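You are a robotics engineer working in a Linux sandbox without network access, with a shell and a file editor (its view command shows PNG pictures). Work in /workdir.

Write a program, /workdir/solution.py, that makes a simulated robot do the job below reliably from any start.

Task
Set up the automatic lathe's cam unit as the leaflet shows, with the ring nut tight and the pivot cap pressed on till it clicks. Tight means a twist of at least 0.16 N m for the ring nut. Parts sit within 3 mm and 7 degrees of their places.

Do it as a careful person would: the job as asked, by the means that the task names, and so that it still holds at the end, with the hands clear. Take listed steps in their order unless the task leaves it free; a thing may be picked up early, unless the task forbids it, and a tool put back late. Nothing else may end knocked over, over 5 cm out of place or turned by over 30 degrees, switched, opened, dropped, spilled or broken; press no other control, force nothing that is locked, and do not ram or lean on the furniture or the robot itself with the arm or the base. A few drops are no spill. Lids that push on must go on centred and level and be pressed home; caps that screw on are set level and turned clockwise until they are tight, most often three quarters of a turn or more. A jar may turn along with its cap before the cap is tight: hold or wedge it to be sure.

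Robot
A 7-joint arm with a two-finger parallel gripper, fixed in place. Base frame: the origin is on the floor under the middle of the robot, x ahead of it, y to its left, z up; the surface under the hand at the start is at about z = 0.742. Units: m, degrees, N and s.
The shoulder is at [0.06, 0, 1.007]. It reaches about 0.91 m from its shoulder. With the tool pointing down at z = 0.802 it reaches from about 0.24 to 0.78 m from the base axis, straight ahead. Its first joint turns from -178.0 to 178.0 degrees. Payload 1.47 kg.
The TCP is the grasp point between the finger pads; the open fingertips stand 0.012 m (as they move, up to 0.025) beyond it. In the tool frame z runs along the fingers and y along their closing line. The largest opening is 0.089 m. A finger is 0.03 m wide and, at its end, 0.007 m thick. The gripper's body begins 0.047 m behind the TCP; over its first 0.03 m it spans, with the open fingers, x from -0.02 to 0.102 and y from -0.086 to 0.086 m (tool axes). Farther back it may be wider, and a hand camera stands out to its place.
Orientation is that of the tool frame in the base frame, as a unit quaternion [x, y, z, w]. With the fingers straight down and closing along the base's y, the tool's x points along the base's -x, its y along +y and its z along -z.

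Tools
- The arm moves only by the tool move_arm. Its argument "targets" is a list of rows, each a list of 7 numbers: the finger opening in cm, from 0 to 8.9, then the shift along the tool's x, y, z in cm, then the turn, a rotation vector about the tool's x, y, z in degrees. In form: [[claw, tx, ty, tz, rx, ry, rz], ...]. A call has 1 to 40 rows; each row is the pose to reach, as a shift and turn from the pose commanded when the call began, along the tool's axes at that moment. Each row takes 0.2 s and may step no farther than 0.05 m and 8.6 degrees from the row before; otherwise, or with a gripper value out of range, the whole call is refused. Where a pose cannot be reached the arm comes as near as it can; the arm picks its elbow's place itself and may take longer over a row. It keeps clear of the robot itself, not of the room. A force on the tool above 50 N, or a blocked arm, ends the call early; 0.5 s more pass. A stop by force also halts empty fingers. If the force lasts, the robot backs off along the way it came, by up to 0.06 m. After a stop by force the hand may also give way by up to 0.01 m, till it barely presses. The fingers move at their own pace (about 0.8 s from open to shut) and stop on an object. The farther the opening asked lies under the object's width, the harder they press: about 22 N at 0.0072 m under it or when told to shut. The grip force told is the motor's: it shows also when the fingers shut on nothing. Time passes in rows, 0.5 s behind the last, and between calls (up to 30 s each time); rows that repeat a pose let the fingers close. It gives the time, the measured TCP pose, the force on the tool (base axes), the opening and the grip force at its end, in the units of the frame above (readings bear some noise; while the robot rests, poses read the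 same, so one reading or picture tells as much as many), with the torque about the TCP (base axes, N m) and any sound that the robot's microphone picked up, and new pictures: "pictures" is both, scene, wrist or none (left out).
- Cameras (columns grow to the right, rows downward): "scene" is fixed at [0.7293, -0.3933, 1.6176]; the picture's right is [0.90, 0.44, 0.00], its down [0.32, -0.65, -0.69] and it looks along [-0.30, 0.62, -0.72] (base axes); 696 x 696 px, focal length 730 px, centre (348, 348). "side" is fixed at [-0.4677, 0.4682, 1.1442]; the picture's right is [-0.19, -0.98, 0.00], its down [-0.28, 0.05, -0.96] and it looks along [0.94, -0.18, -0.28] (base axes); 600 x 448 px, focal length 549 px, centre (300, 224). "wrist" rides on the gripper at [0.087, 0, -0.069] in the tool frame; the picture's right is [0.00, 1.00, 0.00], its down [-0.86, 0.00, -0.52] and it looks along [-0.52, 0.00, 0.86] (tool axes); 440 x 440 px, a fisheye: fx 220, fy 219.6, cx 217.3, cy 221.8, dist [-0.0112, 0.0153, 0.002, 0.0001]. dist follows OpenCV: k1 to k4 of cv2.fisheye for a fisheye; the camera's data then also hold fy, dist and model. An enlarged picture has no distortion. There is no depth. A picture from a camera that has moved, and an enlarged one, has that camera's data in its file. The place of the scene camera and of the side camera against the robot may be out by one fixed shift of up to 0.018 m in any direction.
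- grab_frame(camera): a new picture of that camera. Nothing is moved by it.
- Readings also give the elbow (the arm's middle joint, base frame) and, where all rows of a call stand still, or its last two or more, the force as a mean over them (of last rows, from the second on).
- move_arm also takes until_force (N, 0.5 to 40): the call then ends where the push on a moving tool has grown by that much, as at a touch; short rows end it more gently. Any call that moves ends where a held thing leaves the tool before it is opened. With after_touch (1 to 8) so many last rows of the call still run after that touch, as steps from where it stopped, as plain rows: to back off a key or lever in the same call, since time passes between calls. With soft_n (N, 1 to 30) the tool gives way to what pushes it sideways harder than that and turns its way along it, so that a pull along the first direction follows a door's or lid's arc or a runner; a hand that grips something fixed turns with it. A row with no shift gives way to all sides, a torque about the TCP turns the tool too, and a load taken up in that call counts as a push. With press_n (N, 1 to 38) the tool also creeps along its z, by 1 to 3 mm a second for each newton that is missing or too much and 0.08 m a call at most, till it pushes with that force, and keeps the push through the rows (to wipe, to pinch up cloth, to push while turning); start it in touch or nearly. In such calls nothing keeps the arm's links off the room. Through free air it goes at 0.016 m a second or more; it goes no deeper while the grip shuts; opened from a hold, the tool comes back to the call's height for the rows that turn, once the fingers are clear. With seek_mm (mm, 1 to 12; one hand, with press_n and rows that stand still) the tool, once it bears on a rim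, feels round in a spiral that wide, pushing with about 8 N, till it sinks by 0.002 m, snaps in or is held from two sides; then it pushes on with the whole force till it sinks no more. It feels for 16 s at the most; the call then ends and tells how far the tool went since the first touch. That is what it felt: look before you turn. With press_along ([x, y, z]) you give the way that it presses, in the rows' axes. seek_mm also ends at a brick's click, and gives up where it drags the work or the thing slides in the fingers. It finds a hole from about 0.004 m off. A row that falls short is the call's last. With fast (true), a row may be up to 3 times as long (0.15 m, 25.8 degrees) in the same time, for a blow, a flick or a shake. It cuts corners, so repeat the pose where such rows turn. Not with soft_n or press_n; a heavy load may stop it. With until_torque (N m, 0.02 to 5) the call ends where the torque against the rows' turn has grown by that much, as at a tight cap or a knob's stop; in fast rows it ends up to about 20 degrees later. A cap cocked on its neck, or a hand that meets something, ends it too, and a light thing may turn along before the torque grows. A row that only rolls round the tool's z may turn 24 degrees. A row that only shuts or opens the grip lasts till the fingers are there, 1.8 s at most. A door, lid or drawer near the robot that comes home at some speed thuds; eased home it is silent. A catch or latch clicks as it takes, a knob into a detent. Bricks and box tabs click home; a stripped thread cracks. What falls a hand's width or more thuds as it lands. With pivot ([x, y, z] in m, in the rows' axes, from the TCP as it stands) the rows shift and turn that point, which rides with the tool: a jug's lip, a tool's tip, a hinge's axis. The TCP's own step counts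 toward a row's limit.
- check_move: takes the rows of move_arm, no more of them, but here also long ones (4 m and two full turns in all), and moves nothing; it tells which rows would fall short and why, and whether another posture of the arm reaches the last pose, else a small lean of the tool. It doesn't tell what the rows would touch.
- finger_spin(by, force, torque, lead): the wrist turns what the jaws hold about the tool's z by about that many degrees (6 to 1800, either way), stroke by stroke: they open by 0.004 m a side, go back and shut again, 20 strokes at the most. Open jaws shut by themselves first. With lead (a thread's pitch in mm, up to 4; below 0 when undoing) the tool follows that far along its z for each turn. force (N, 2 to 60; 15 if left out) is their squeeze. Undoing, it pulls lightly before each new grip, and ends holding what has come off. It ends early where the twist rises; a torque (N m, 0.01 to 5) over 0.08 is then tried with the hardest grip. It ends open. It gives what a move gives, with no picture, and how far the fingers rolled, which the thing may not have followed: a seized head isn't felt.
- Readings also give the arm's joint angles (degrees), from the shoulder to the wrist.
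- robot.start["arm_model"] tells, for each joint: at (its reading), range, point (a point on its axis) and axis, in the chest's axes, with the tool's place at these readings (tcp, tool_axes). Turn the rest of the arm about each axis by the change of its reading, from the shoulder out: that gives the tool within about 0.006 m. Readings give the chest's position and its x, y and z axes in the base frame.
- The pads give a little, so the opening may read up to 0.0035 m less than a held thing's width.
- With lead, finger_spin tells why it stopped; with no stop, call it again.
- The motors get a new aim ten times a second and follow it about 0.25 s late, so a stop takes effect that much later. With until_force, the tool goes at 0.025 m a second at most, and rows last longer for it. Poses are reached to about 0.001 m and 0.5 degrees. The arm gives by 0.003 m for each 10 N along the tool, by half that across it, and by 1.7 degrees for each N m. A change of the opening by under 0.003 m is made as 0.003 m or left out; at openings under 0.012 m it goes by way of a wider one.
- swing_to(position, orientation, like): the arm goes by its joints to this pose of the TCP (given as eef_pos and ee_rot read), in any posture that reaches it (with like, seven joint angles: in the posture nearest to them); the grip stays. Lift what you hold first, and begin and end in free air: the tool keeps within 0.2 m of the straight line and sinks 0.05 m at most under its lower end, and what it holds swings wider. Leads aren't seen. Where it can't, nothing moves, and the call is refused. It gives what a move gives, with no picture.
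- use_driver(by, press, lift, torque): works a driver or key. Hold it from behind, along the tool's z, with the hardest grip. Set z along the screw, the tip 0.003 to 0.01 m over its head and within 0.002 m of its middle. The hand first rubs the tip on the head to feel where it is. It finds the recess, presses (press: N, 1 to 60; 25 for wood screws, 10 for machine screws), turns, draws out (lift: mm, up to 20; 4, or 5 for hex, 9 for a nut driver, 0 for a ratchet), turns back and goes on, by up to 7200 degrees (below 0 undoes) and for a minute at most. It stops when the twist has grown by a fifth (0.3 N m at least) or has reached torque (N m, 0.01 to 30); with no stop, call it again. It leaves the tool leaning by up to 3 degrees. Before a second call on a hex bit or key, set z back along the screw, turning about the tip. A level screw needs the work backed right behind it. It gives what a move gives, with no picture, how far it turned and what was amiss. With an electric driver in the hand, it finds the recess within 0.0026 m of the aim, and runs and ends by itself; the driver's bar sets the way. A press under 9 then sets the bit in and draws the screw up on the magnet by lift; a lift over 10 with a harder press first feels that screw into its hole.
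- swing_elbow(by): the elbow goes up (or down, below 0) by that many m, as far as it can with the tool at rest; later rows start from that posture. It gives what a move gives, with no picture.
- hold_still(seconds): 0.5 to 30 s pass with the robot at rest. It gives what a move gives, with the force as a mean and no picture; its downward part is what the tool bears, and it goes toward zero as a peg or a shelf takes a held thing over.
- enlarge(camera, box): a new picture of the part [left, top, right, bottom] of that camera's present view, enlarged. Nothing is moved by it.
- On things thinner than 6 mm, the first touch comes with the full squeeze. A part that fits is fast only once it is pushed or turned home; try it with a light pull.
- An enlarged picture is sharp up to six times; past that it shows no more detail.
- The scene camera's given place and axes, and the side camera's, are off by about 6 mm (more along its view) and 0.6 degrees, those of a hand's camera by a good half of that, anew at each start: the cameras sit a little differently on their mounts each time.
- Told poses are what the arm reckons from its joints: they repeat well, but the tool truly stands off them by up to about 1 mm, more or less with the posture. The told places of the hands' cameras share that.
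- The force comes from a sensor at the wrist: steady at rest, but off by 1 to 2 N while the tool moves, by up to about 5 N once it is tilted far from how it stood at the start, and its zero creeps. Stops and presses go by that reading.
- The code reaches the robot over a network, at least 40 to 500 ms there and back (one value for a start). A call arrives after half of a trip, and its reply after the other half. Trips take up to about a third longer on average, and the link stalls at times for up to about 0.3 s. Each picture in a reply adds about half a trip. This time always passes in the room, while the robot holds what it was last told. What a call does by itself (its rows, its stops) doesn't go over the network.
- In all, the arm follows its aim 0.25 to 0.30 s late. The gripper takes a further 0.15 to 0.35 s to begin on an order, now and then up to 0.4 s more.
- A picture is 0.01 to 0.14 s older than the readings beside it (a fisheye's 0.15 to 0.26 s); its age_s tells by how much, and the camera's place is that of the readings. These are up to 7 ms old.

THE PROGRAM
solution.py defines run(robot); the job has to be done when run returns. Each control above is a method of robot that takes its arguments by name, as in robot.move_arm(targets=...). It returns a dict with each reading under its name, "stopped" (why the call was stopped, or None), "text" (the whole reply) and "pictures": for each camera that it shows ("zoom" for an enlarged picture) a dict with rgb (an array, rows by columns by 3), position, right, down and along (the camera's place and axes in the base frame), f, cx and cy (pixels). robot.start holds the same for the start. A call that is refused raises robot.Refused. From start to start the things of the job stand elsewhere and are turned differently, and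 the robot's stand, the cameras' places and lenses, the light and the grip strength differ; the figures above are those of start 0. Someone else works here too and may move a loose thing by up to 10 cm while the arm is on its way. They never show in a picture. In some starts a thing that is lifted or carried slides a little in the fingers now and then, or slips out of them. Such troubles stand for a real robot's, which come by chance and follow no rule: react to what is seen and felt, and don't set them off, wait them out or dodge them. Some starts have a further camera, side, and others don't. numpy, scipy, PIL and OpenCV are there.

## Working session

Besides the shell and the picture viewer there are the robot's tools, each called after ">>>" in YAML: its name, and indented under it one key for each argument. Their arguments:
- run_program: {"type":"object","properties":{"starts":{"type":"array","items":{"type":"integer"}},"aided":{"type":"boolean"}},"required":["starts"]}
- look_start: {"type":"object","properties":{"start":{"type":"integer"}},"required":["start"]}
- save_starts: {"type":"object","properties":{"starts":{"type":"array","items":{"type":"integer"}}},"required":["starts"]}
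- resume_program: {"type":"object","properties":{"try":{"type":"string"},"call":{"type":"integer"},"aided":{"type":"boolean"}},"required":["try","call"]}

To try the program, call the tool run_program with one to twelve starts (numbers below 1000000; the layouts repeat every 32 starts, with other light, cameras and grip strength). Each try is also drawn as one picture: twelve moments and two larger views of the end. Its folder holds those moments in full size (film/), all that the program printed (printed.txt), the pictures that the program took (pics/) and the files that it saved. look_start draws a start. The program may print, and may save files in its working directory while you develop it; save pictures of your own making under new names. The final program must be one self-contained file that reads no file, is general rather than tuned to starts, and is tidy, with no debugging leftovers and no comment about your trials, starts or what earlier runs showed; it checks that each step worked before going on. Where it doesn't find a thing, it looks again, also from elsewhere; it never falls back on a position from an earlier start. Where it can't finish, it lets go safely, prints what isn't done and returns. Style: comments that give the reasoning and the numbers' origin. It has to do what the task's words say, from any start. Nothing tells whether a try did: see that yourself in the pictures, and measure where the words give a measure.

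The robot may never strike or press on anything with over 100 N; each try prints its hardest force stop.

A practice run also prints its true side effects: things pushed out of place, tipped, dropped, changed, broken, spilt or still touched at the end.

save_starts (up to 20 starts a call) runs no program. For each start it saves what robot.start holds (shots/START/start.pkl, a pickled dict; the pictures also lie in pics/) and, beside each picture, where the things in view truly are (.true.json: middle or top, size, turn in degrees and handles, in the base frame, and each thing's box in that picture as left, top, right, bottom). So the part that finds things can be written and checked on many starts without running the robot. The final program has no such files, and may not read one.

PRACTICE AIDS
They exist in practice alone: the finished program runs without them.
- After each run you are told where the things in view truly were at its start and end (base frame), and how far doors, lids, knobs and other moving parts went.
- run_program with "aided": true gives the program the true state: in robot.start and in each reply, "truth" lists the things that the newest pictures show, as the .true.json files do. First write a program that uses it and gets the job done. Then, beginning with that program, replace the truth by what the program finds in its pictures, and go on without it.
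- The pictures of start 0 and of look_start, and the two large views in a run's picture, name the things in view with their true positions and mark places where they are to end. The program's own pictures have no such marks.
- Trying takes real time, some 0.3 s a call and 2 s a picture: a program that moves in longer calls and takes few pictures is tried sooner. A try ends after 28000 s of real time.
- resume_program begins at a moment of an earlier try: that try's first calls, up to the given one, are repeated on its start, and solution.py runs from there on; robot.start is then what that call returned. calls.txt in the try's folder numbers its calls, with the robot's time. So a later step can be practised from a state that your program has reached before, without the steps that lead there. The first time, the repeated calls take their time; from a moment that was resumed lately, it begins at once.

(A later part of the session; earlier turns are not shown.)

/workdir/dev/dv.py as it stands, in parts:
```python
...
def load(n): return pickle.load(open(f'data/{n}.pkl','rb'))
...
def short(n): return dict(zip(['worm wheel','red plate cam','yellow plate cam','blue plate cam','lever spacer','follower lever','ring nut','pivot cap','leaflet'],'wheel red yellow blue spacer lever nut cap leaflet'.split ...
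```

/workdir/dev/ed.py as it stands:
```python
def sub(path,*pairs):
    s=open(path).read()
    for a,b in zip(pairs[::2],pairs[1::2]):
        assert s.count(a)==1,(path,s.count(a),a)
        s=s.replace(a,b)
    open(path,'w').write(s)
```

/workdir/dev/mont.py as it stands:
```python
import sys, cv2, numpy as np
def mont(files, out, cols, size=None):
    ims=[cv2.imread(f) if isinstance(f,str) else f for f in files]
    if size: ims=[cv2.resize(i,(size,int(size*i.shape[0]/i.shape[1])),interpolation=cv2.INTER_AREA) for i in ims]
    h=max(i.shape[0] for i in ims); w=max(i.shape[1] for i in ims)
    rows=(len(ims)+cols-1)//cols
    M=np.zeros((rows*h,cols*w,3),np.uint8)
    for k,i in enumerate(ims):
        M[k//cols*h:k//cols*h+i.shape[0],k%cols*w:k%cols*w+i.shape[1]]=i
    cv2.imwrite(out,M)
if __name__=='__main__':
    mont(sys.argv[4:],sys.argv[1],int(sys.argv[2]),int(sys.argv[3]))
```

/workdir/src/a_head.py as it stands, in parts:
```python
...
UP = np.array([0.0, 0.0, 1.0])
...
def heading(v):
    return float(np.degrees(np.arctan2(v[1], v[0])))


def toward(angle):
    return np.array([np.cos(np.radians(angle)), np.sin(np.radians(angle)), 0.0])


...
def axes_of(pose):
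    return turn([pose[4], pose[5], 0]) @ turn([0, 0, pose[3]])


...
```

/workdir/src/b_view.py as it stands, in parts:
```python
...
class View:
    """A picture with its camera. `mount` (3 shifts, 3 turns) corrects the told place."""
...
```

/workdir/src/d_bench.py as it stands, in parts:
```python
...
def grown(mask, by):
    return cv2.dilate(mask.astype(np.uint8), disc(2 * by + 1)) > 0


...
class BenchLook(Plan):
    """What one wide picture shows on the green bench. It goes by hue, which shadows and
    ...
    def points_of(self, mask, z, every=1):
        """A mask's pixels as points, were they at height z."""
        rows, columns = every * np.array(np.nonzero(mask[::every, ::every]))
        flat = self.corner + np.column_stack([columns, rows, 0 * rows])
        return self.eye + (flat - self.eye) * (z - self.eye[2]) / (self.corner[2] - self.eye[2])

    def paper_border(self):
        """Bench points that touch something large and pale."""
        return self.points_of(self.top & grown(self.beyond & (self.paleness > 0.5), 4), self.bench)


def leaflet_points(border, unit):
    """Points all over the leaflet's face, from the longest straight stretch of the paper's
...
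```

```bash
cd /workdir && cat src/d_bench.py src/e_arm.py dev/collect.py dev/dv.py dev/t1.py dev/ed.py
```

```text
# ---------------------------------------------------------------- the bench from above

class Plan:
    """A hand camera picture laid out on a level plane, one pixel to the millimetre."""

    def __init__(self, view, middle, half, z):
        self.corner = np.array([middle[0] - half, middle[1] - half, z])
        x, y = np.meshgrid(np.arange(2 * half), np.arange(2 * half))
        points = self.corner + np.dstack([x, y, 0 * x])
        pixels = view.project(points)
        # The gripper's white shell fills the picture's foot and shows the colour cast.
        white = np.median(view.rgb[385:420, 150:290], axis=(0, 1))
        self.rgb = np.clip(view.sample(pixels) * white.mean() / white, 0, 255)
        # The open fingertips reach up to row 255; the lens goes dark 225 from its centre.
        self.seen = (view.shows(pixels) & (pixels[..., 1] < 245)
                     & (np.linalg.norm(pixels - view.centre, axis=-1) < 220))

    def point(self, pixel):
        return self.corner + [pixel[0], pixel[1], 0]


def blobs(mask, least):
    """The pixels (column, row) of each connected patch with at least that area."""
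    count, index, stats, _ = cv2.connectedComponentsWithStats(mask.astype(np.uint8))
    return [np.argwhere(index == k)[:, ::-1] for k in range(1, count)
            if stats[k, cv2.CC_STAT_AREA] >= least]


def disc(size):
    return cv2.getStructuringElement(cv2.MORPH_ELLIPSE, (size, size))


def oblong(pixels):
    """Middle, length, width and direction of the tightest rectangle."""
    middle, (a, b), angle = cv2.minAreaRect(pixels.astype(np.float32))
    return (middle, a, b, angle) if a >= b else (middle, b, a, angle + 90)


def label_guesses(plan):
    """Middle, direction and scale of each bright strip shaped like the 65 x 14 label."""
    pale = plan.rgb.min(axis=2)
    ground = cv2.medianBlur(pale.astype(np.uint8), 51)
    bright = ((pale > 1.25 * ground + 15) & plan.seen).astype(np.uint8)
    guesses = []
    for pixels in blobs(cv2.morphologyEx(bright, cv2.MORPH_CLOSE, disc(5)), 500):
        middle, length, width, angle = oblong(pixels)
        if 55 < length < 82 and 10 < width < 22:
            guesses.append((plan.point(middle), angle, length / 65))
    return guesses


def filled(mask):
    outlines, _ = cv2.findContours(mask.astype(np.uint8), cv2.RETR_EXTERNAL,
                                   cv2.CHAIN_APPROX_SIMPLE)
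    return cv2.drawContours(np.zeros(mask.shape, np.uint8), outlines, -1, 1, -1) > 0


def grown(mask, by):
    return cv2.dilate(mask.astype(np.uint8), disc(2 * by + 1)) > 0


def closed(mask, size):
    return cv2.morphologyEx(mask.astype(np.uint8), cv2.MORPH_CLOSE, disc(size)) > 0


@dataclass(eq=False)
class Sighting:
    part: Part
    pose: np.ndarray


class BenchLook(Plan):
    """What one wide picture shows on the green bench. It goes by hue, which shadows and
    sheen change little: log(green / red) is about 0.3 on the bench, 0 on black and grey
    parts, -0.2 on brass and yellow, -0.55 on the orange cap and -0.8 on the red hub."""

    def __init__(self, view, unit, scale):
        self.eye, self.scale = view.eye, scale
        self.bench = unit[2] - PLATE_THICKNESS * scale
        # Most of what shows of the parts lies about 10 above the bench.
        super().__init__(view, view.eye, 300, self.bench + 10)
        red, green, blue = np.moveaxis(np.log(cv2.GaussianBlur(self.rgb, (0, 0), 1.2) + 6), 2, 0)
        greenish = self.seen & (green - red > 0.12) & (green - blue > 0.05)
        if not greenish.any():
            raise Retry("the bench is not in view")
        warm = (green - red < 0.1) & (red - blue > 0.55)
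        bluish = (blue - green > 0.25) & (blue - red > 0.5)
        other = self.seen & ((green - red < 0.5 * np.median((green - red)[greenish])) | bluish)
        self.redness = (red - green) / np.maximum(red - blue, 0.1)
        self.paleness = red - np.median(red[greenish])

        # Floor and leaflet are far larger than any heap of parts.
        self.beyond = np.zeros_like(other)
        for pixels in blobs(other, 7000):
            self.beyond[pixels[:, 1], pixels[:, 0]] = True
        top = np.zeros_like(other)
        for pixels in sorted(blobs(self.seen & ~self.beyond, 1), key=len)[-1:]:
            top[pixels[:, 1], pixels[:, 0]] = True
        self.top = filled(top)
        self.things = other & self.top & ~self.unit_mask(unit)
        self.bare = self.top & ~other
        self.rim = grown(~self.top, 3)
        self.sightings = self.coloured(self.things & warm, self.things & bluish)
        self.sightings += self.black(self.things, warm | bluish)

    def pixels_of(self, points):
        """Where points at any height appear in the plan."""
        sight = points - self.eye
        flat = self.eye + sight * (self.corner[2] - self.eye[2]) / sight[..., 2:]
        return np.rint((flat - self.corner)[..., :2]).astype(np.int32)

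    def unit_mask(self, unit):
        mask = np.zeros(self.seen.shape, np.uint8)
        for outline in FITTINGS:
            cv2.fillConvexPoly(mask, cv2.convexHull(self.pixels_of(placed(outline, unit, self.scale))), 1)
        return grown(mask, 2)

    def covers(self, point, radius):
        """Whether all within that radius of a point on the bench is in view."""
        pixels = self.pixels_of(arc(point[:3], radius, 8)[:, :3])
        inside = np.all((pixels >= 0) & (pixels < len(self.seen)))
        return bool(inside and self.seen[pixels[:, 1], pixels[:, 0]].all())

    def patches(self, mask, least):
        """Of each patch that is wholly in view: pixels, pose, length and width (unscaled)."""
        for pixels in blobs(filled(closed(mask, 5)), least):
            if not self.rim[pixels[:, 1], pixels[:, 0]].any():
                middle, length, width, angle = oblong(pixels)
                pose = make_pose([*self.point(middle)[:2], self.bench], angle)
                yield pixels, pose, length / self.scale, width / self.scale

    def coloured(self, warm, bluish):
        found = [Sighting(BLUE, pose) for _, pose, _, _ in self.patches(bluish, 250)]
        for pixels, pose, _, width in self.patches(warm, 150):
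            # Redness is at most 0.3 on brass and yellow, at least 0.37 on orange and red.
            red = np.median(self.redness[pixels[:, 1], pixels[:, 0]]) > 0.33
            if width < 23.5:
                found.append(Sighting(CAP if red else SPACER, pose))
            else:
                found.append(Sighting(RED if red else YELLOW if width < 42 else WHEEL, pose))
        return found

    def black(self, things, coloured):
        found = []
        for pixels, pose, length, width in self.patches(things, 300):
            if coloured[pixels[:, 1], pixels[:, 0]].mean() > 0.15:
                continue
            if length > 80 and width < 45:
                found.append(Sighting(LEVER, pose))
            elif length < 48 and width > 21:
                found.append(Sighting(NUT, pose))
        return found

    def points_of(self, mask, z, every=1):
        """A mask's pixels as points, were they at height z."""
        rows, columns = every * np.array(np.nonzero(mask[::every, ::every]))
        flat = self.corner + np.column_stack([columns, rows, 0 * rows])
        return self.eye + (flat - self.eye) * (z - self.eye[2]) / (self.corner[2] - self.eye[2])

    def paper_border(self):
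        """Bench points that touch something large and pale."""
        return self.points_of(self.top & grown(self.beyond & (self.paleness > 0.5), 4), self.bench)


def leaflet_points(border, unit):
    """Points all over the leaflet's face, from the longest straight stretch of the paper's
    border behind the unit. Its easel leans it back by 25 degrees or more."""
    border = border[(border - unit[:3]) @ toward(unit[3] + 90) > 50]
    foot, back = border[:0], None
    for angle in unit[3] + np.arange(50, 130, 0.5) if len(border) else ():
        depth = border @ toward(angle)
        counts, bins = np.histogram(depth, np.arange(depth.min(), depth.max() + 6, 3))
        on_line = border[np.abs(depth - bins[counts.argmax()] - 1.5) < 3]
        if len(on_line) > len(foot):
            foot, back = on_line, toward(angle)
    if len(foot) < 200:
        return np.zeros((0, 3))
    side, middle = np.cross(back, UP), foot.mean(0)
    ends = (foot - middle) @ side
    return np.array([middle + s * side + h * (UP + back * np.tan(np.radians(25)))
                     for s in np.arange(ends.min() - 10, ends.max() + 20, 10)
                     for h in (0, 8, 16, 24, *range(35, 290, 15))])


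# ---------------------------------------------------------------- the arm

OPEN = 89.0
ROLL_LIMIT = 140.0      # the last joint ends at 175; beyond 140 the elbow starts to wander


def tip_length(gap):
    """How far the fingertips stand beyond the TCP (measured by touching the bench)."""
    return float(np.interp(gap, [20, 30, 38, 45, 60, 89], [24.8, 24.4, 23.8, 23.1, 20.6, 11.8]))


class Arm:
    """Moves in the base frame. The joints stick by about half a millimetre, so the commanded
    pose (position, yaw, lean) is kept here rather than taken from the readings."""

    def __init__(self, robot):
        self.robot = robot
        self.reading = start = robot.start
        self.lens = start["pictures"]["wrist"]
        self.mount = np.zeros(6)
        self.opening = min(OPEN, self.gap)
        model, chest = start["arm_model"], np.array(start["chest axes"])
        origin = 1000 * np.array(start["chest position"])
        self.start_angles = np.array(model["at"])
        self.joint_points = origin + 1000 * np.array(model["point"]) @ chest
        self.joint_axes = np.array(model["axis"]) @ chest
        self.start_frame = self.frame
        self.shoulder = self.joint_points[0]
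        self.take_reading_as_command()

    @property
    def gap(self):
        return 1000 * self.reading["finger_gap"]

    @property
    def frame(self):
        """The measured TCP position and tool axes."""
        return (1000 * np.array(self.reading["eef_pos"]),
                Rotation.from_quat(self.reading["ee_rot"]).as_matrix())

    def bearing(self, point):
        return heading(point[:2] - self.shoulder[:2])

    def radius(self, point):
        return float(np.linalg.norm(point[:2] - self.shoulder[:2]))

    def roll(self, point, yaw):
        """The last joint's angle with the tool at this place and yaw."""
        return wrap(self.bearing(point) - yaw)

    def take_reading_as_command(self):
        self.position, axes = self.frame
        self.yaw = heading(np.cross(UP, axes[:, 1]))
        self.lean = float(np.degrees(np.arcsin(axes[2, 0])))

    def forward(self, angles):
        position, axes = self.start_frame
        for k in reversed(range(7)):
            change = turn(self.joint_axes[k] * (angles[k] - self.start_angles[k]))
            position = change @ (position - self.joint_points[k]) + self.joint_points[k]
            axes = change @ axes
        return position, axes

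    def posture(self, position, yaw, lean=0.0):
        """Joint angles for a pose with the elbow straight up (third joint at 0)."""
        def errors(angles):
            at, axes = self.forward(np.insert(angles, 2, 0))
            return np.concatenate([at - position, 200 * (axes - tool_axes(yaw, lean)).ravel()])

        guess = [self.bearing(position), 20, 90, 0, 65, self.roll(position, yaw)]
        return np.insert(least_squares(errors, guess, method="lm").x, 2, 0)

    def reaches(self, position, yaw, lean=0.0):
        """From the arm's model: the wrist's middle lies 247 behind the TCP and 76 aside, and
        at most 649 from the shoulder; 12 less keeps the elbow bent."""
        z = tool_axes(yaw, lean)[:, 2]
        span = position - 247 * z - self.shoulder
        along = span @ z
        return 220 < np.hypot(along, np.linalg.norm(span - along * z) - 76) < 637

    def rows_to(self, position, yaw, lean, step):
        """Poses along the straight way; the wrist turns the way round that its joint allows."""
        swing = wrap(self.bearing(position) - self.bearing(self.position))
        spin = swing + self.roll(self.position, self.yaw) - self.roll(position, yaw)
        angle = np.hypot(spin, lean - self.lean)
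        count = int(max(1, np.ceil(np.linalg.norm(position - self.position) / step),
                        np.ceil(angle / 8.3)))
        return [(self.position + t * (position - self.position), self.yaw + t * spin,
                 self.lean + t * (lean - self.lean)) for t in np.arange(1, count + 1) / count]

    def send(self, poses, **options):
        axes = tool_axes(self.yaw, self.lean)
        rows = [[self.opening / 10, *(axes.T @ (p - self.position) / 10).tolist(),
                 *rotvec_of(axes.T @ tool_axes(yaw, lean)).tolist()] for p, yaw, lean in poses]
        self.reading = self.robot.move_arm(targets=rows, **options)

    def move(self, position, yaw=None, lean=None, step=35.0, **options):
        """Go straight to a pose. False if the move was stopped or fell short."""
        position = np.array(position, float)
        poses = self.rows_to(position, self.yaw if yaw is None else yaw,
                             self.lean if lean is None else lean, step)
        # 20 rows turn less than half a turn, which keeps the rotation vectors unambiguous.
        for first in range(0, len(poses), 20):
            batch = poses[first:first + 20]
            self.send(batch, **options)
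            if self.reading["stopped"] or np.linalg.norm(self.frame[0] - batch[-1][0]) > 8:
                self.note_stop(*batch[-1])
                return False
            self.position, self.yaw, self.lean = batch[-1]
        return True

    def note_stop(self, goal, yaw, lean):
        """After a stop the command lies on the row's line, as far along as the tool got."""
        way, at = goal - self.position, self.frame[0]
        on_line = self.position + way * (way @ (at - self.position)) / max(way @ way, 1e-9)
        if np.hypot(yaw - self.yaw, lean - self.lean) < 0.5 and np.linalg.norm(on_line - at) < 3:
            self.position = on_line
        else:
            self.take_reading_as_command()

    def to_height(self, z, **options):
        return self.move([*self.position[:2], z], **options)

    def swing(self, position, yaw, lean=0.0):
        """Go by the joints, elbow up. This also makes the commanded pose exactly known."""
        self.reading = self.robot.swing_to(
            position=(position / 1000).tolist(), like=self.posture(position, yaw, lean).tolist(),
            orientation=Rotation.from_matrix(tool_axes(yaw, lean)).as_quat().tolist())
        self.position, self.yaw, self.lean = position, yaw, lean
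        if self.reading["stopped"]:
            self.take_reading_as_command()

    def grip(self, opening):
        self.opening = float(np.clip(opening, 0, OPEN))
        self.send([(self.position, self.yaw, self.lean)] * 2)

    def rest(self):
        """Let the arm settle (a picture is up to 0.26 s old) and give the mean force."""
        self.reading = self.robot.hold_still(seconds=0.5)
        return np.array(self.reading["mean force"])

    def wide_view(self):
        self.rest()
        return View(self.robot.grab_frame(camera="wrist")["pictures"]["wrist"], self.mount)

    def close_view(self, point, radius):
        """An enlarged picture of the ball round a point."""
        self.rest()
        # The camera rides on the tool, so the start's camera data serve for aiming.
        (at, axes), (start_at, start_axes) = self.frame, self.start_frame
        lens = View(self.lens, self.mount)
        point = start_at + start_axes @ axes.T @ (point[:3] - at)
        # Pictures get no sharper beyond 6 times.
        half = np.clip(lens.focal[0] * radius / np.linalg.norm(point - lens.eye),
                       lens.size[0] / 12, lens.size[0] / 3)
        middle = np.clip(lens.project(point), half, lens.size - half)
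        box = np.rint([*(middle - half), *(middle + half)]).astype(int).tolist()
        return View(self.robot.enlarge(camera="wrist", box=box)["pictures"]["zoom"], self.mount)


import pickle
def find_unit(arm):
    scene = View(arm.robot.start["pictures"]["scene"])
    aim = scene.eye + scene.axes[:, 2] * (BENCH_GUESS - scene.eye[2]) / scene.axes[2, 2]
    for swing in (0, 30, -30):
        b = arm.bearing(aim) + swing
        spot = np.array([*arm.shoulder[:2], BENCH_GUESS]) + 400 * toward(b)
        arm.swing(spot + 230 * UP, b, 25)
        v = arm.wide_view(); rec(arm,'first',v)
        plan = Plan(v, spot + 150 * toward(b), 300, BENCH_GUESS + PLATE_THICKNESS)
        for middle, angle, scale in label_guesses(plan):
            view = arm.close_view(middle, 90)
            fits = [fit_markings(view, make_pose(middle - scale * turn([0, 0, a]) @ LABEL_MIDDLE, a), scale, 5) for a in (angle, angle + 180)]
            pose, share = max(fits, key=lambda f: f[1]); print('label', middle, angle, scale, [f[1] for f in fits])
            if share > 0.8: return view, pose, scale
OUT=[]
def rec(arm,tag,view,**k): OUT.append(dict(tag=tag,pic=view.picture,frame=arm.frame,gap=arm.gap,**k))
def run(robot):
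    np.set_printoptions(precision=2,suppress=True)
    arm=Arm(robot); T=[t for t in robot.start['truth'] if t['name']!='leaflet']
    view,pose,scale=find_unit(arm)
    S=[(view,pose)]
    k=(BENCH_GUESS+PLATE_THICKNESS-view.eye[2])/(pose[2]-view.eye[2]); pose=make_pose(view.eye+k*(pose[:3]-view.eye),pose[3]); scale*=k; S=[(view,pose)]
    for dy,lean,at in ((90,10,(45,-90,150)),(0,20,(45,-55,150)),(0,-15,(45,-55,140)),(180,-15,(45,-55,140)),(180,20,(45,-55,150))):
        arm.move(placed(at,pose,1),pose[3]+dy,lean)
        v=arm.close_view(placed(MARKINGS_MIDDLE,pose,scale),75); rec(arm,'cal',v)
        p,sh=fit_markings(v,pose,scale,25); S.append((v,p)); print(round(sh,2),end=' ')
    unit,scale,arm.mount,miss=calibrate(S,scale); bench=unit[2]-PLATE_THICKNESS*scale
    print(unit,scale,arm.mount,miss,'bench',bench,T[0]['foot_top_z'])
    for x,dy in ((-180,180),(45,180),(45,0),(270,0)):
        p=placed((x,-50,200),unit,1)
        while not arm.reaches(p,0): p=p-10*toward(arm.bearing(p))
        y=arm.bearing(p)-np.clip(arm.roll(p,unit[3]+dy),-125,125)
        arm.move(p,y,0); rec(arm,'survey',arm.wide_view())
    arm.move(placed((45,-100,150),unit,1),unit[3]+90,0)
    if PARTS:
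      for t in sorted(T,key=lambda t:heading(t['centre'])):
        c=1000*np.array(t['centre']); c[2]=bench; b=arm.bearing(c); n=t['name']
        if not arm.reaches(c+140*UP,b): continue
        arm.grip(OPEN)
        y0=t['yaw'] if abs(arm.roll(c,t['yaw']))<=90 else t['yaw']+180
        y1=y0+(90 if arm.roll(c,y0)>0 else -90)
        arm.move(c+140*UP,y1); rec(arm,'hoverwide',arm.wide_view(),truth=t); rec(arm,'hover',arm.close_view(c+8*UP,t['size'][0]*500+15),truth=t)
        arm.move(c+140*UP,y0); arm.move(c+75*UP,y0); rec(arm,'near',arm.close_view(c+8*UP,t['size'][0]*500+8),truth=t)
        arm.move(c+140*UP)
    pickle.dump(dict(out=OUT,unit=unit,scale=scale,mount=arm.mount,bench=bench,truth=robot.start['truth']),open('out.pkl','wb'))
PARTS=False
import sys,glob,pickle,time; sys.path.insert(0,'dev')
from mont import mont
exec(''.join(open(f).read() for f in sorted(glob.glob('src/[a-z]*_*.py'))))
np.set_printoptions(precision=2,suppress=True,linewidth=200)
def load(n): return pickle.load(open(f'data/{n}.pkl','rb'))
def draw(v,P,scale=1,col=(255,0,255),im=None,gamma=0.7):
    if im is None: im=cv2.resize((255*(v.picture['rgb'][...,::-1]/255.)**gamma).astype(np.uint8),None,fx=scale,fy=scale,interpolation=cv2.INTER_CUBIC)
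    for u in v.project(P):
        if np.abs(u).max()<2000: cv2.circle(im,tuple(np.round(((u+.5)*scale-.5)*16).astype(int).tolist()),14,col,-1,cv2.LINE_AA,4)
    return im
def short(n): return dict(zip(['worm wheel','red plate cam','yellow plate cam','blue plate cam','lever spacer','follower lever','ring nut','pivot cap','leaflet'],'wheel red yellow blue spacer lever nut cap leaflet'.split()))[n]
exec(open('dev/dv.py').read())
PART=dict(wheel=WHEEL,red=RED,yellow=YELLOW,blue=BLUE,spacer=SPACER,lever=LEVER,nut=NUT,cap=CAP)
rel=[]
for c in (0,2,3,4,5,6,7,8,9,10,11,12,13,14,15):
    D=load(f'c{c}'); s=D['scale']; T=[t for t in D['truth'] if t['name']!='leaflet']; hits=np.zeros(len(T),int); bad=[]; B=[]; t0=time.time()
    for j,d in enumerate([d for d in D['out'] if d['tag'] in('survey','hoverwide')]):
        L=BenchLook(View(d['pic'],D['mount']),D['unit'],s)
        if d['tag']=='survey': B.append(L.paper_border())
        h0=hits.copy()
        for g in L.sightings:
            k=[i for i,t in enumerate(T) if PART[short(t['name'])] is g.part and np.linalg.norm(np.array(t['centre'][:2])*1000-g.pose[:2])<13]
            if k: hits[k[0]]+=1
            else: bad.append((j,g.part.name,g.pose[:2]))
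        for i,t in enumerate(T):
            if hits[i]==h0[i] and L.covers(np.array(t['centre'])*1000,PART[short(t['name'])].span+8): bad.append(('miss',j,t['name']))
    P=leaflet_points(np.vstack(B),D['unit']); f=P[P[:,2]<P[:,2].min()+1]
    rel+=[(np.array(t['centre'])*1000-D['unit'][:3])@axes_of(D['unit']) for t in T]
    print(c,hits,bad,'leaf',P.mean(0),round(heading(f[-1]-f[0])),len(f)*10,round(time.time()-t0,1), 'r',np.hypot(*(placed(SHAFT,D['unit'],s)[:2]-[60,0])).round())
print(np.min(rel,0),np.max(rel,0))
def sub(path,*pairs):
    s=open(path).read()
    for a,b in zip(pairs[::2],pairs[1::2]):
        assert s.count(a)==1,(path,s.count(a),a)
        s=s.replace(a,b)
    open(path,'w').write(s)
```

```bash
cd /workdir && cat > dev/t2.py <<'E'
exec(open('dev/dv.py').read())
ims=[]
for c in sys.argv[1:]:
    D=load(f'c{c}'); s=D['scale']
    for j,d in enumerate([d for d in D['out'] if d['tag'] in('survey',)]):
        L=BenchLook(View(d['pic'],D['mount']),D['unit'],s)
        im=L.rgb[...,::-1].astype(np.uint8).copy()
        im[~L.seen]//=3
        e=grown(L.beyond,1)&~L.beyond; im[e]=(0,0,255)
        e=grown(L.things,1)&~L.things; im[e]=(255,0,255)
        print(c,j,len(L.paper_border()),np.percentile(L.paleness[L.beyond],[10,50,90]) if L.beyond.any() else None,[(g.part.name,g.pose[:2].round()) for g in L.sightings])
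        ims.append(cv2.resize(im[::-1],(400,400),interpolation=cv2.INTER_AREA))
cv2.imwrite('view/t2.png',np.vstack([np.hstack(ims[i:i+4]) for i in range(0,len(ims),4)]))
E
python3 dev/t2.py 0 2
```

```text
0 0 92 [-1.22 -0.42  0.67] [('blue cam', array([332., 273.])), ('lever spacer', array([257., 256.])), ('red cam', array([263., 534.]))]
0 1 76 [-0.61 -0.36  0.75] [('blue cam', array([332., 273.])), ('pivot cap', array([490., 192.])), ('worm wheel', array([551., 412.])), ('follower lever', array([411., 208.]))]
0 2 53 [-1.11 -0.49  0.62] [('pivot cap', array([490., 193.])), ('follower lever', array([592., 123.])), ('follower lever', array([411., 207.])), ('ring nut', array([644., 190.]))]
0 3 0 [-0.71 -0.58 -0.49] [('follower lever', array([784., 131.]))]
2 0 1191 [-0.68  0.8   0.97] [('blue cam', array([161., 632.])), ('worm wheel', array([287., 523.])), ('yellow cam', array([313., 617.])), ('ring nut', array([375., 508.]))]
2 1 856 [-0.86  0.62  0.93] [('lever spacer', array([442., 235.])), ('red cam', array([399., 321.])), ('ring nut', array([374., 509.]))]
2 2 936 [-0.9   0.03  0.94] [('lever spacer', array([442., 235.])), ('red cam', array([398., 322.])), ('follower lever', array([507., 279.]))]
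2 3 0 [-0.84 -0.3   0.01] [('pivot cap', array([613., 213.])), ('follower lever', array([775., 256.])), ('follower lever', array([706., 359.]))]
```

View /workdir/view/t2.png

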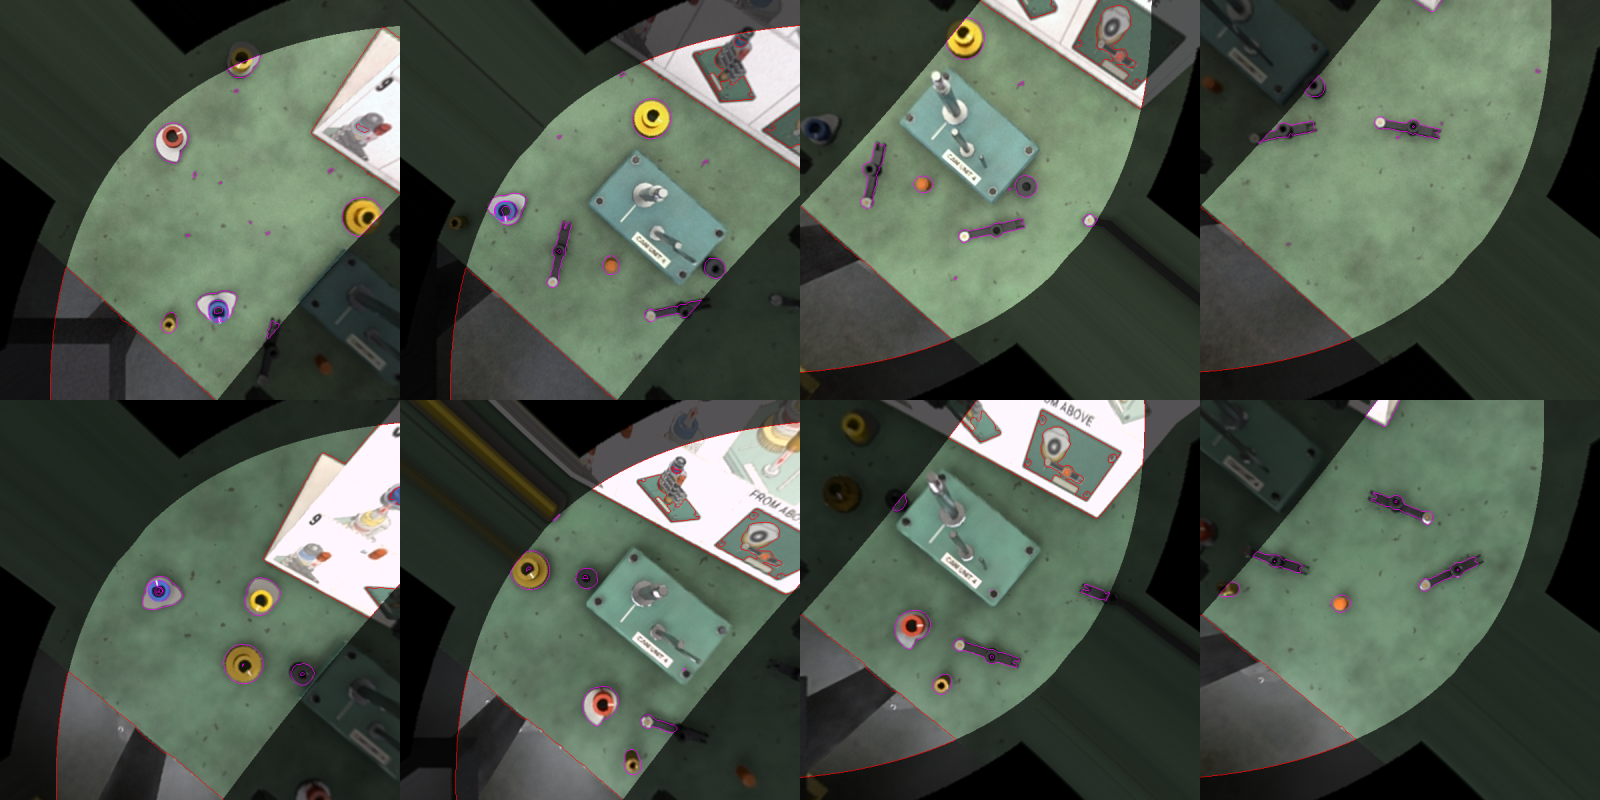

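```bash
cd /workdir && python3 - <<'E'
import sys; sys.path.insert(0,'dev')
from ed import sub
sub('src/d_bench.py','''        return self.points_of(self.top & grown(self.beyond & (self.paleness > 0.5), 4), self.bench)
''','''        paper = grown(self.beyond & (self.paleness > 0.3), 10)
        return self.points_of(self.top & grown(self.beyond, 3) & paper, self.bench)
''')
E
python3 dev/t1.py
```

```text
0 [1 1 0 2 1 2 1 1 1 2] [] leaf [685.24 474.02 868.65] -34 460 0.3 r 564.0
2 [1 2 1 1 2 1 1 1 2 1] [] leaf [530.78 633.13 868.06] -28 450 0.3 r 628.0
3 [2 2 1 1 1 1 1 1 2 2] [] leaf [696.85 606.17 875.58] -44 440 0.3 r 668.0
4 [4 4 3 3 7 2 4 5 5 3] [(4, 'lever spacer', array([556.43, 397.83]))] leaf [625.29 588.56 863.2 ] -54 460 0.9 r 562.0
5 [4 3 2 6 4 3 4 4 3 4] [(8, 'pivot cap', array([345.43, 577.04]))] leaf [588.79 576.63 870.23] -46 470 0.9 r 545.0
6 [2 1 1 1 2 1 1 1 2 1] [] leaf [966.45  45.87 859.99] -98 340 0.3 r 652.0
7 [2 2 1 2 2 1 1 2 1 1] [] leaf [562.36 735.63 861.53] -30 450 0.3 r 653.0
8 [1 2 2 1 2 1 0 1 2 1] [] leaf [884.5  178.73 876.32] -85 480 0.3 r 613.0
9 [3 4 4 4 4 4 2 3 6 4] [(3, 'follower lever', array([751.35, 331.22])), (9, 'yellow cam', array([234.29, 508.63])), (9, 'lever spacer', array([212.8 , 497.72]))] leaf [654.77 501.41 859.88] -46 430 0.9 r 542.0
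10 [1 2 1 2 2 1 1 2 1 2] [] leaf [587.09 505.07 859.33] -55 500 0.2 r 528.0
11 [2 1 0 1 1 1 1 2 1 2] [] leaf [664.39 595.86 875.9 ] -49 350 0.3 r 606.0
12 [1 2 1 1 2 1 1 1 1 2] [] leaf [626.17 570.63 866.77] -49 440 0.3 r 572.0
13 [2 1 2 1 2 2 1 2 1 1] [] leaf [561.79 664.53 864.92] -27 440 0.3 r 600.0
14 [2 2 0 1 2 2 1 1 2 2] [] leaf [445.59 682.63 876.57] -29 440 0.2 r 543.0
15 [2 1 2 1 2 1 1 1 2 2] [] leaf [645.2  659.29 868.78] -39 450 0.3 r 648.0
[-389.35 -228.01   -9.19] [418.35 154.38  -5.89]
```

```bash
cd /workdir && cat > dev/t3.py <<'E'
exec(open('dev/dv.py').read())
im=np.full((600,1200,3),255,np.uint8)
def px(p): return (int(100+p[0]*0.5),int(450-p[1]*0.5))
def pu(p): return (int(900+p[0]*0.6),int(300-p[1]*0.6))
for r in (300,500,700,800): cv2.circle(im,px((60,0)),int(r*.5),(200,200,200))
for c in (0,2,3,4,5,6,7,8,9,10,11,12,13,14,15):
    D=load(f'c{c}'); T=[t for t in D['truth'] if t['name']!='leaflet']; u=D['unit']
    far=[]
    for t in T:
        p=np.array(t['centre'])*1000; r=np.hypot(p[0]-60,p[1]); q=(p-u[:3])@axes_of(u)
        col=(0,0,255) if r>700 else (0,120,0)
        cv2.circle(im,px(p),3,col,-1); cv2.circle(im,pu(q),3,col,-1)
        if r>690 or r<300: far.append((short(t['name']),int(r),q[:2].round()))
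    cv2.arrowedLine(im,px(u),px(u[:3]+80*toward(u[3])),(255,0,0),1)
    print(c,u[:4],'bearing',round(heading(u[:2]-[60,0])),far)
cv2.rectangle(im,pu((-58,-66)),pu((134,44)),(255,0,0))
cv2.imwrite('view/t3.png',im)
E
python3 dev/t3.py
```

```text
0 [538.79 298.08 756.3  318.54] bearing 32 [('yellow', 723, array([-364.,  154.])), ('lever', 735, array([294.,  37.]))]
2 [458.63 485.86 756.09 320.57] bearing 51 [('lever', 765, array([392.,  30.])), ('lever', 736, array([269.,  58.]))]
3 [461.62 533.99 763.89 316.82] bearing 53 [('wheel', 750, array([101.,  86.])), ('red', 706, array([-98.,  22.])), ('yellow', 708, array([-305.,  -64.])), ('lever', 788, array([264., 101.])), ('lever', 698, array([256.,  10.])), ('nut', 708, array([171.,  37.]))]
4 [454.69 400.48 751.08 312.87] bearing 45 []
5 [421.22 407.62 758.89 310.4 ] bearing 48 []
6 [702.32 110.47 747.64 269.77] bearing 10 [('wheel', 722, array([24., 75.])), ('red', 730, array([-234.,    1.])), ('yellow', 709, array([-339.,  -96.])), ('lever', 713, array([321.,  41.]))]
7 [459.23 516.55 749.86 320.19] bearing 52 [('blue', 735, array([10., 83.])), ('cap', 728, array([418., -40.]))]
8 [644.72 184.87 764.11 275.75] bearing 18 [('wheel', 709, array([-227.,   16.])), ('red', 692, array([-79.,  62.])), ('spacer', 741, array([ 44., 137.])), ('lever', 690, array([180.,  88.])), ('nut', 692, array([ 1., 81.]))]
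9 [467.78 357.74 747.4  310.07] bearing 41 []
10 [460.32 344.49 747.25 310.41] bearing 41 []
11 [459.3  456.49 763.92 320.56] bearing 49 [('yellow', 703, array([-389.,   -9.])), ('nut', 744, array([-192.,  118.]))]
12 [388.66 468.65 754.5  313.34] bearing 55 [('yellow', 702, array([-254.,   38.]))]
13 [425.61 475.7  752.62 316.86] bearing 52 [('nut', 742, array([-260.,   73.]))]
14 [322.83 475.1  764.61 318.74] bearing 61 [('yellow', 794, array([-358.,  108.])), ('lever', 698, array([275., 149.]))]
15 [482.8  490.42 757.19 309.89] bearing 49 [('red', 772, array([-170.,   83.])), ('lever', 753, array([288.,  92.]))]
```

View /workdir/view/t3.png

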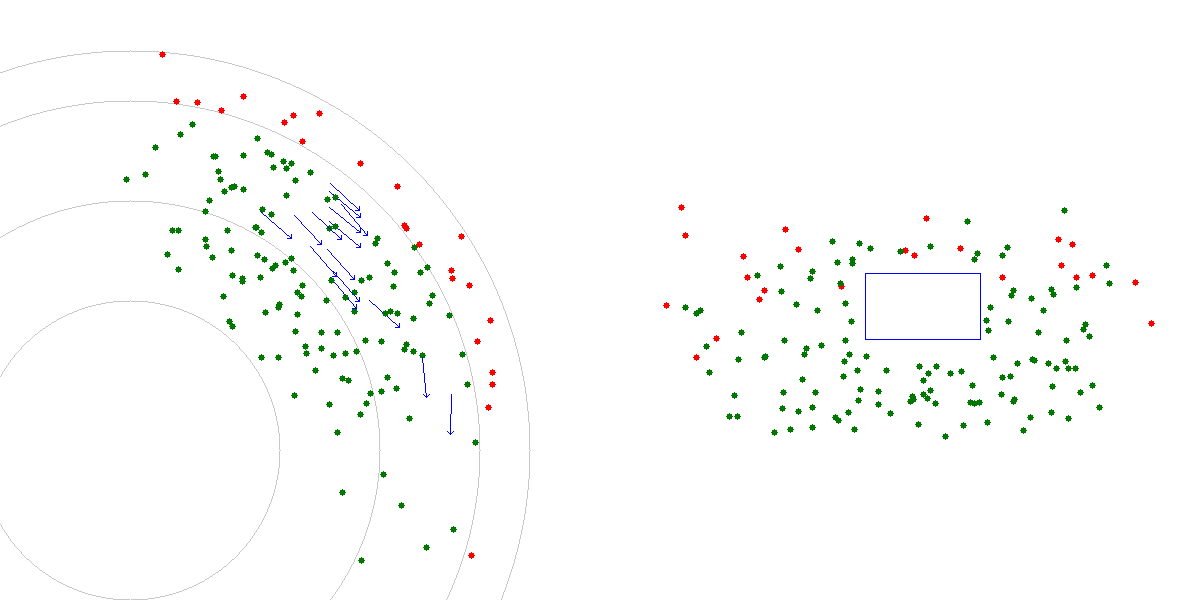

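View /workdir/start0/pics/000_scene.png

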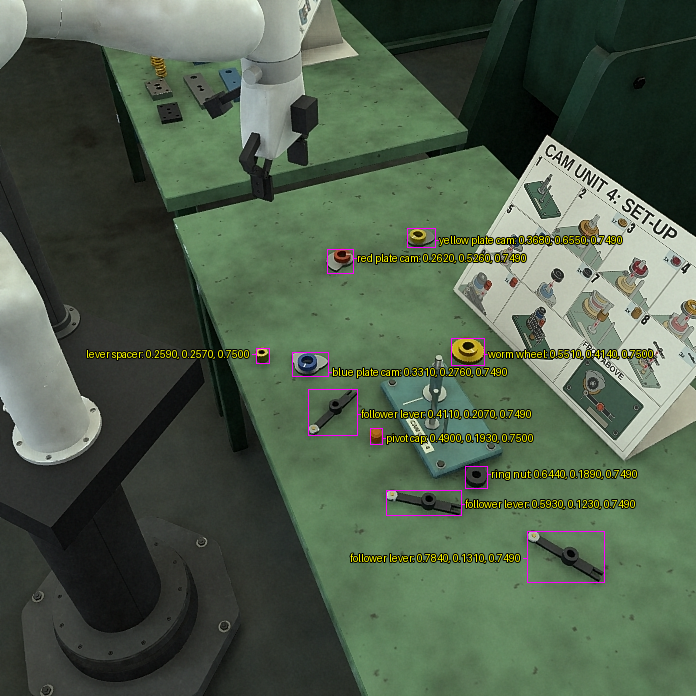

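```bash
cd /workdir && cat > /tmp/a.py <<'E'
exec(open('dev/dv.py').read())
import json
for c in (0,2,3,4,5,6,7,8,9,10,11,12,13,14,15):
    D=load(f'c{c}'); t=[t for t in D['truth'] if t['name']=='leaflet']
    B=[BenchLook(View(d['pic'],D['mount']),D['unit'],D['scale']).paper_border() for d in D['out'] if d['tag']=='survey']
    P=leaflet_points(np.vstack(B),D['unit']); f=P[P[:,2]<P[:,2].min()+1]; back=np.cross(UP,f[-1]-f[0]); back/=np.linalg.norm(back)
    near=min((-(np.array(q['centre'])*1000-f[0])@back,short(q['name'])) for q in D['truth'] if q['name']!='leaflet' and np.linalg.norm(np.array(q['centre'])*1000-f.mean(0))<260)
    if t: t=t[0]; print(c,t['size'],t['centre'][2],t['yaw'],t.get('tilt'),'centre behind foot',round((np.array(t['centre'])*1000-f[0])@back),'shaft',round(-(D['unit'][:3]-f[0])@back),'nearest',round(near[0]),near[1])
E
python3 /tmp/a.py
```

```text
12 [0.444, 0.204, 0.281] 0.879 -49.0 0 centre behind foot 103 shaft 187 nearest 123 wheel
13 [0.401, 0.184, 0.253] 0.864 -27.0 0 centre behind foot 92 shaft 170 nearest 116 wheel
```

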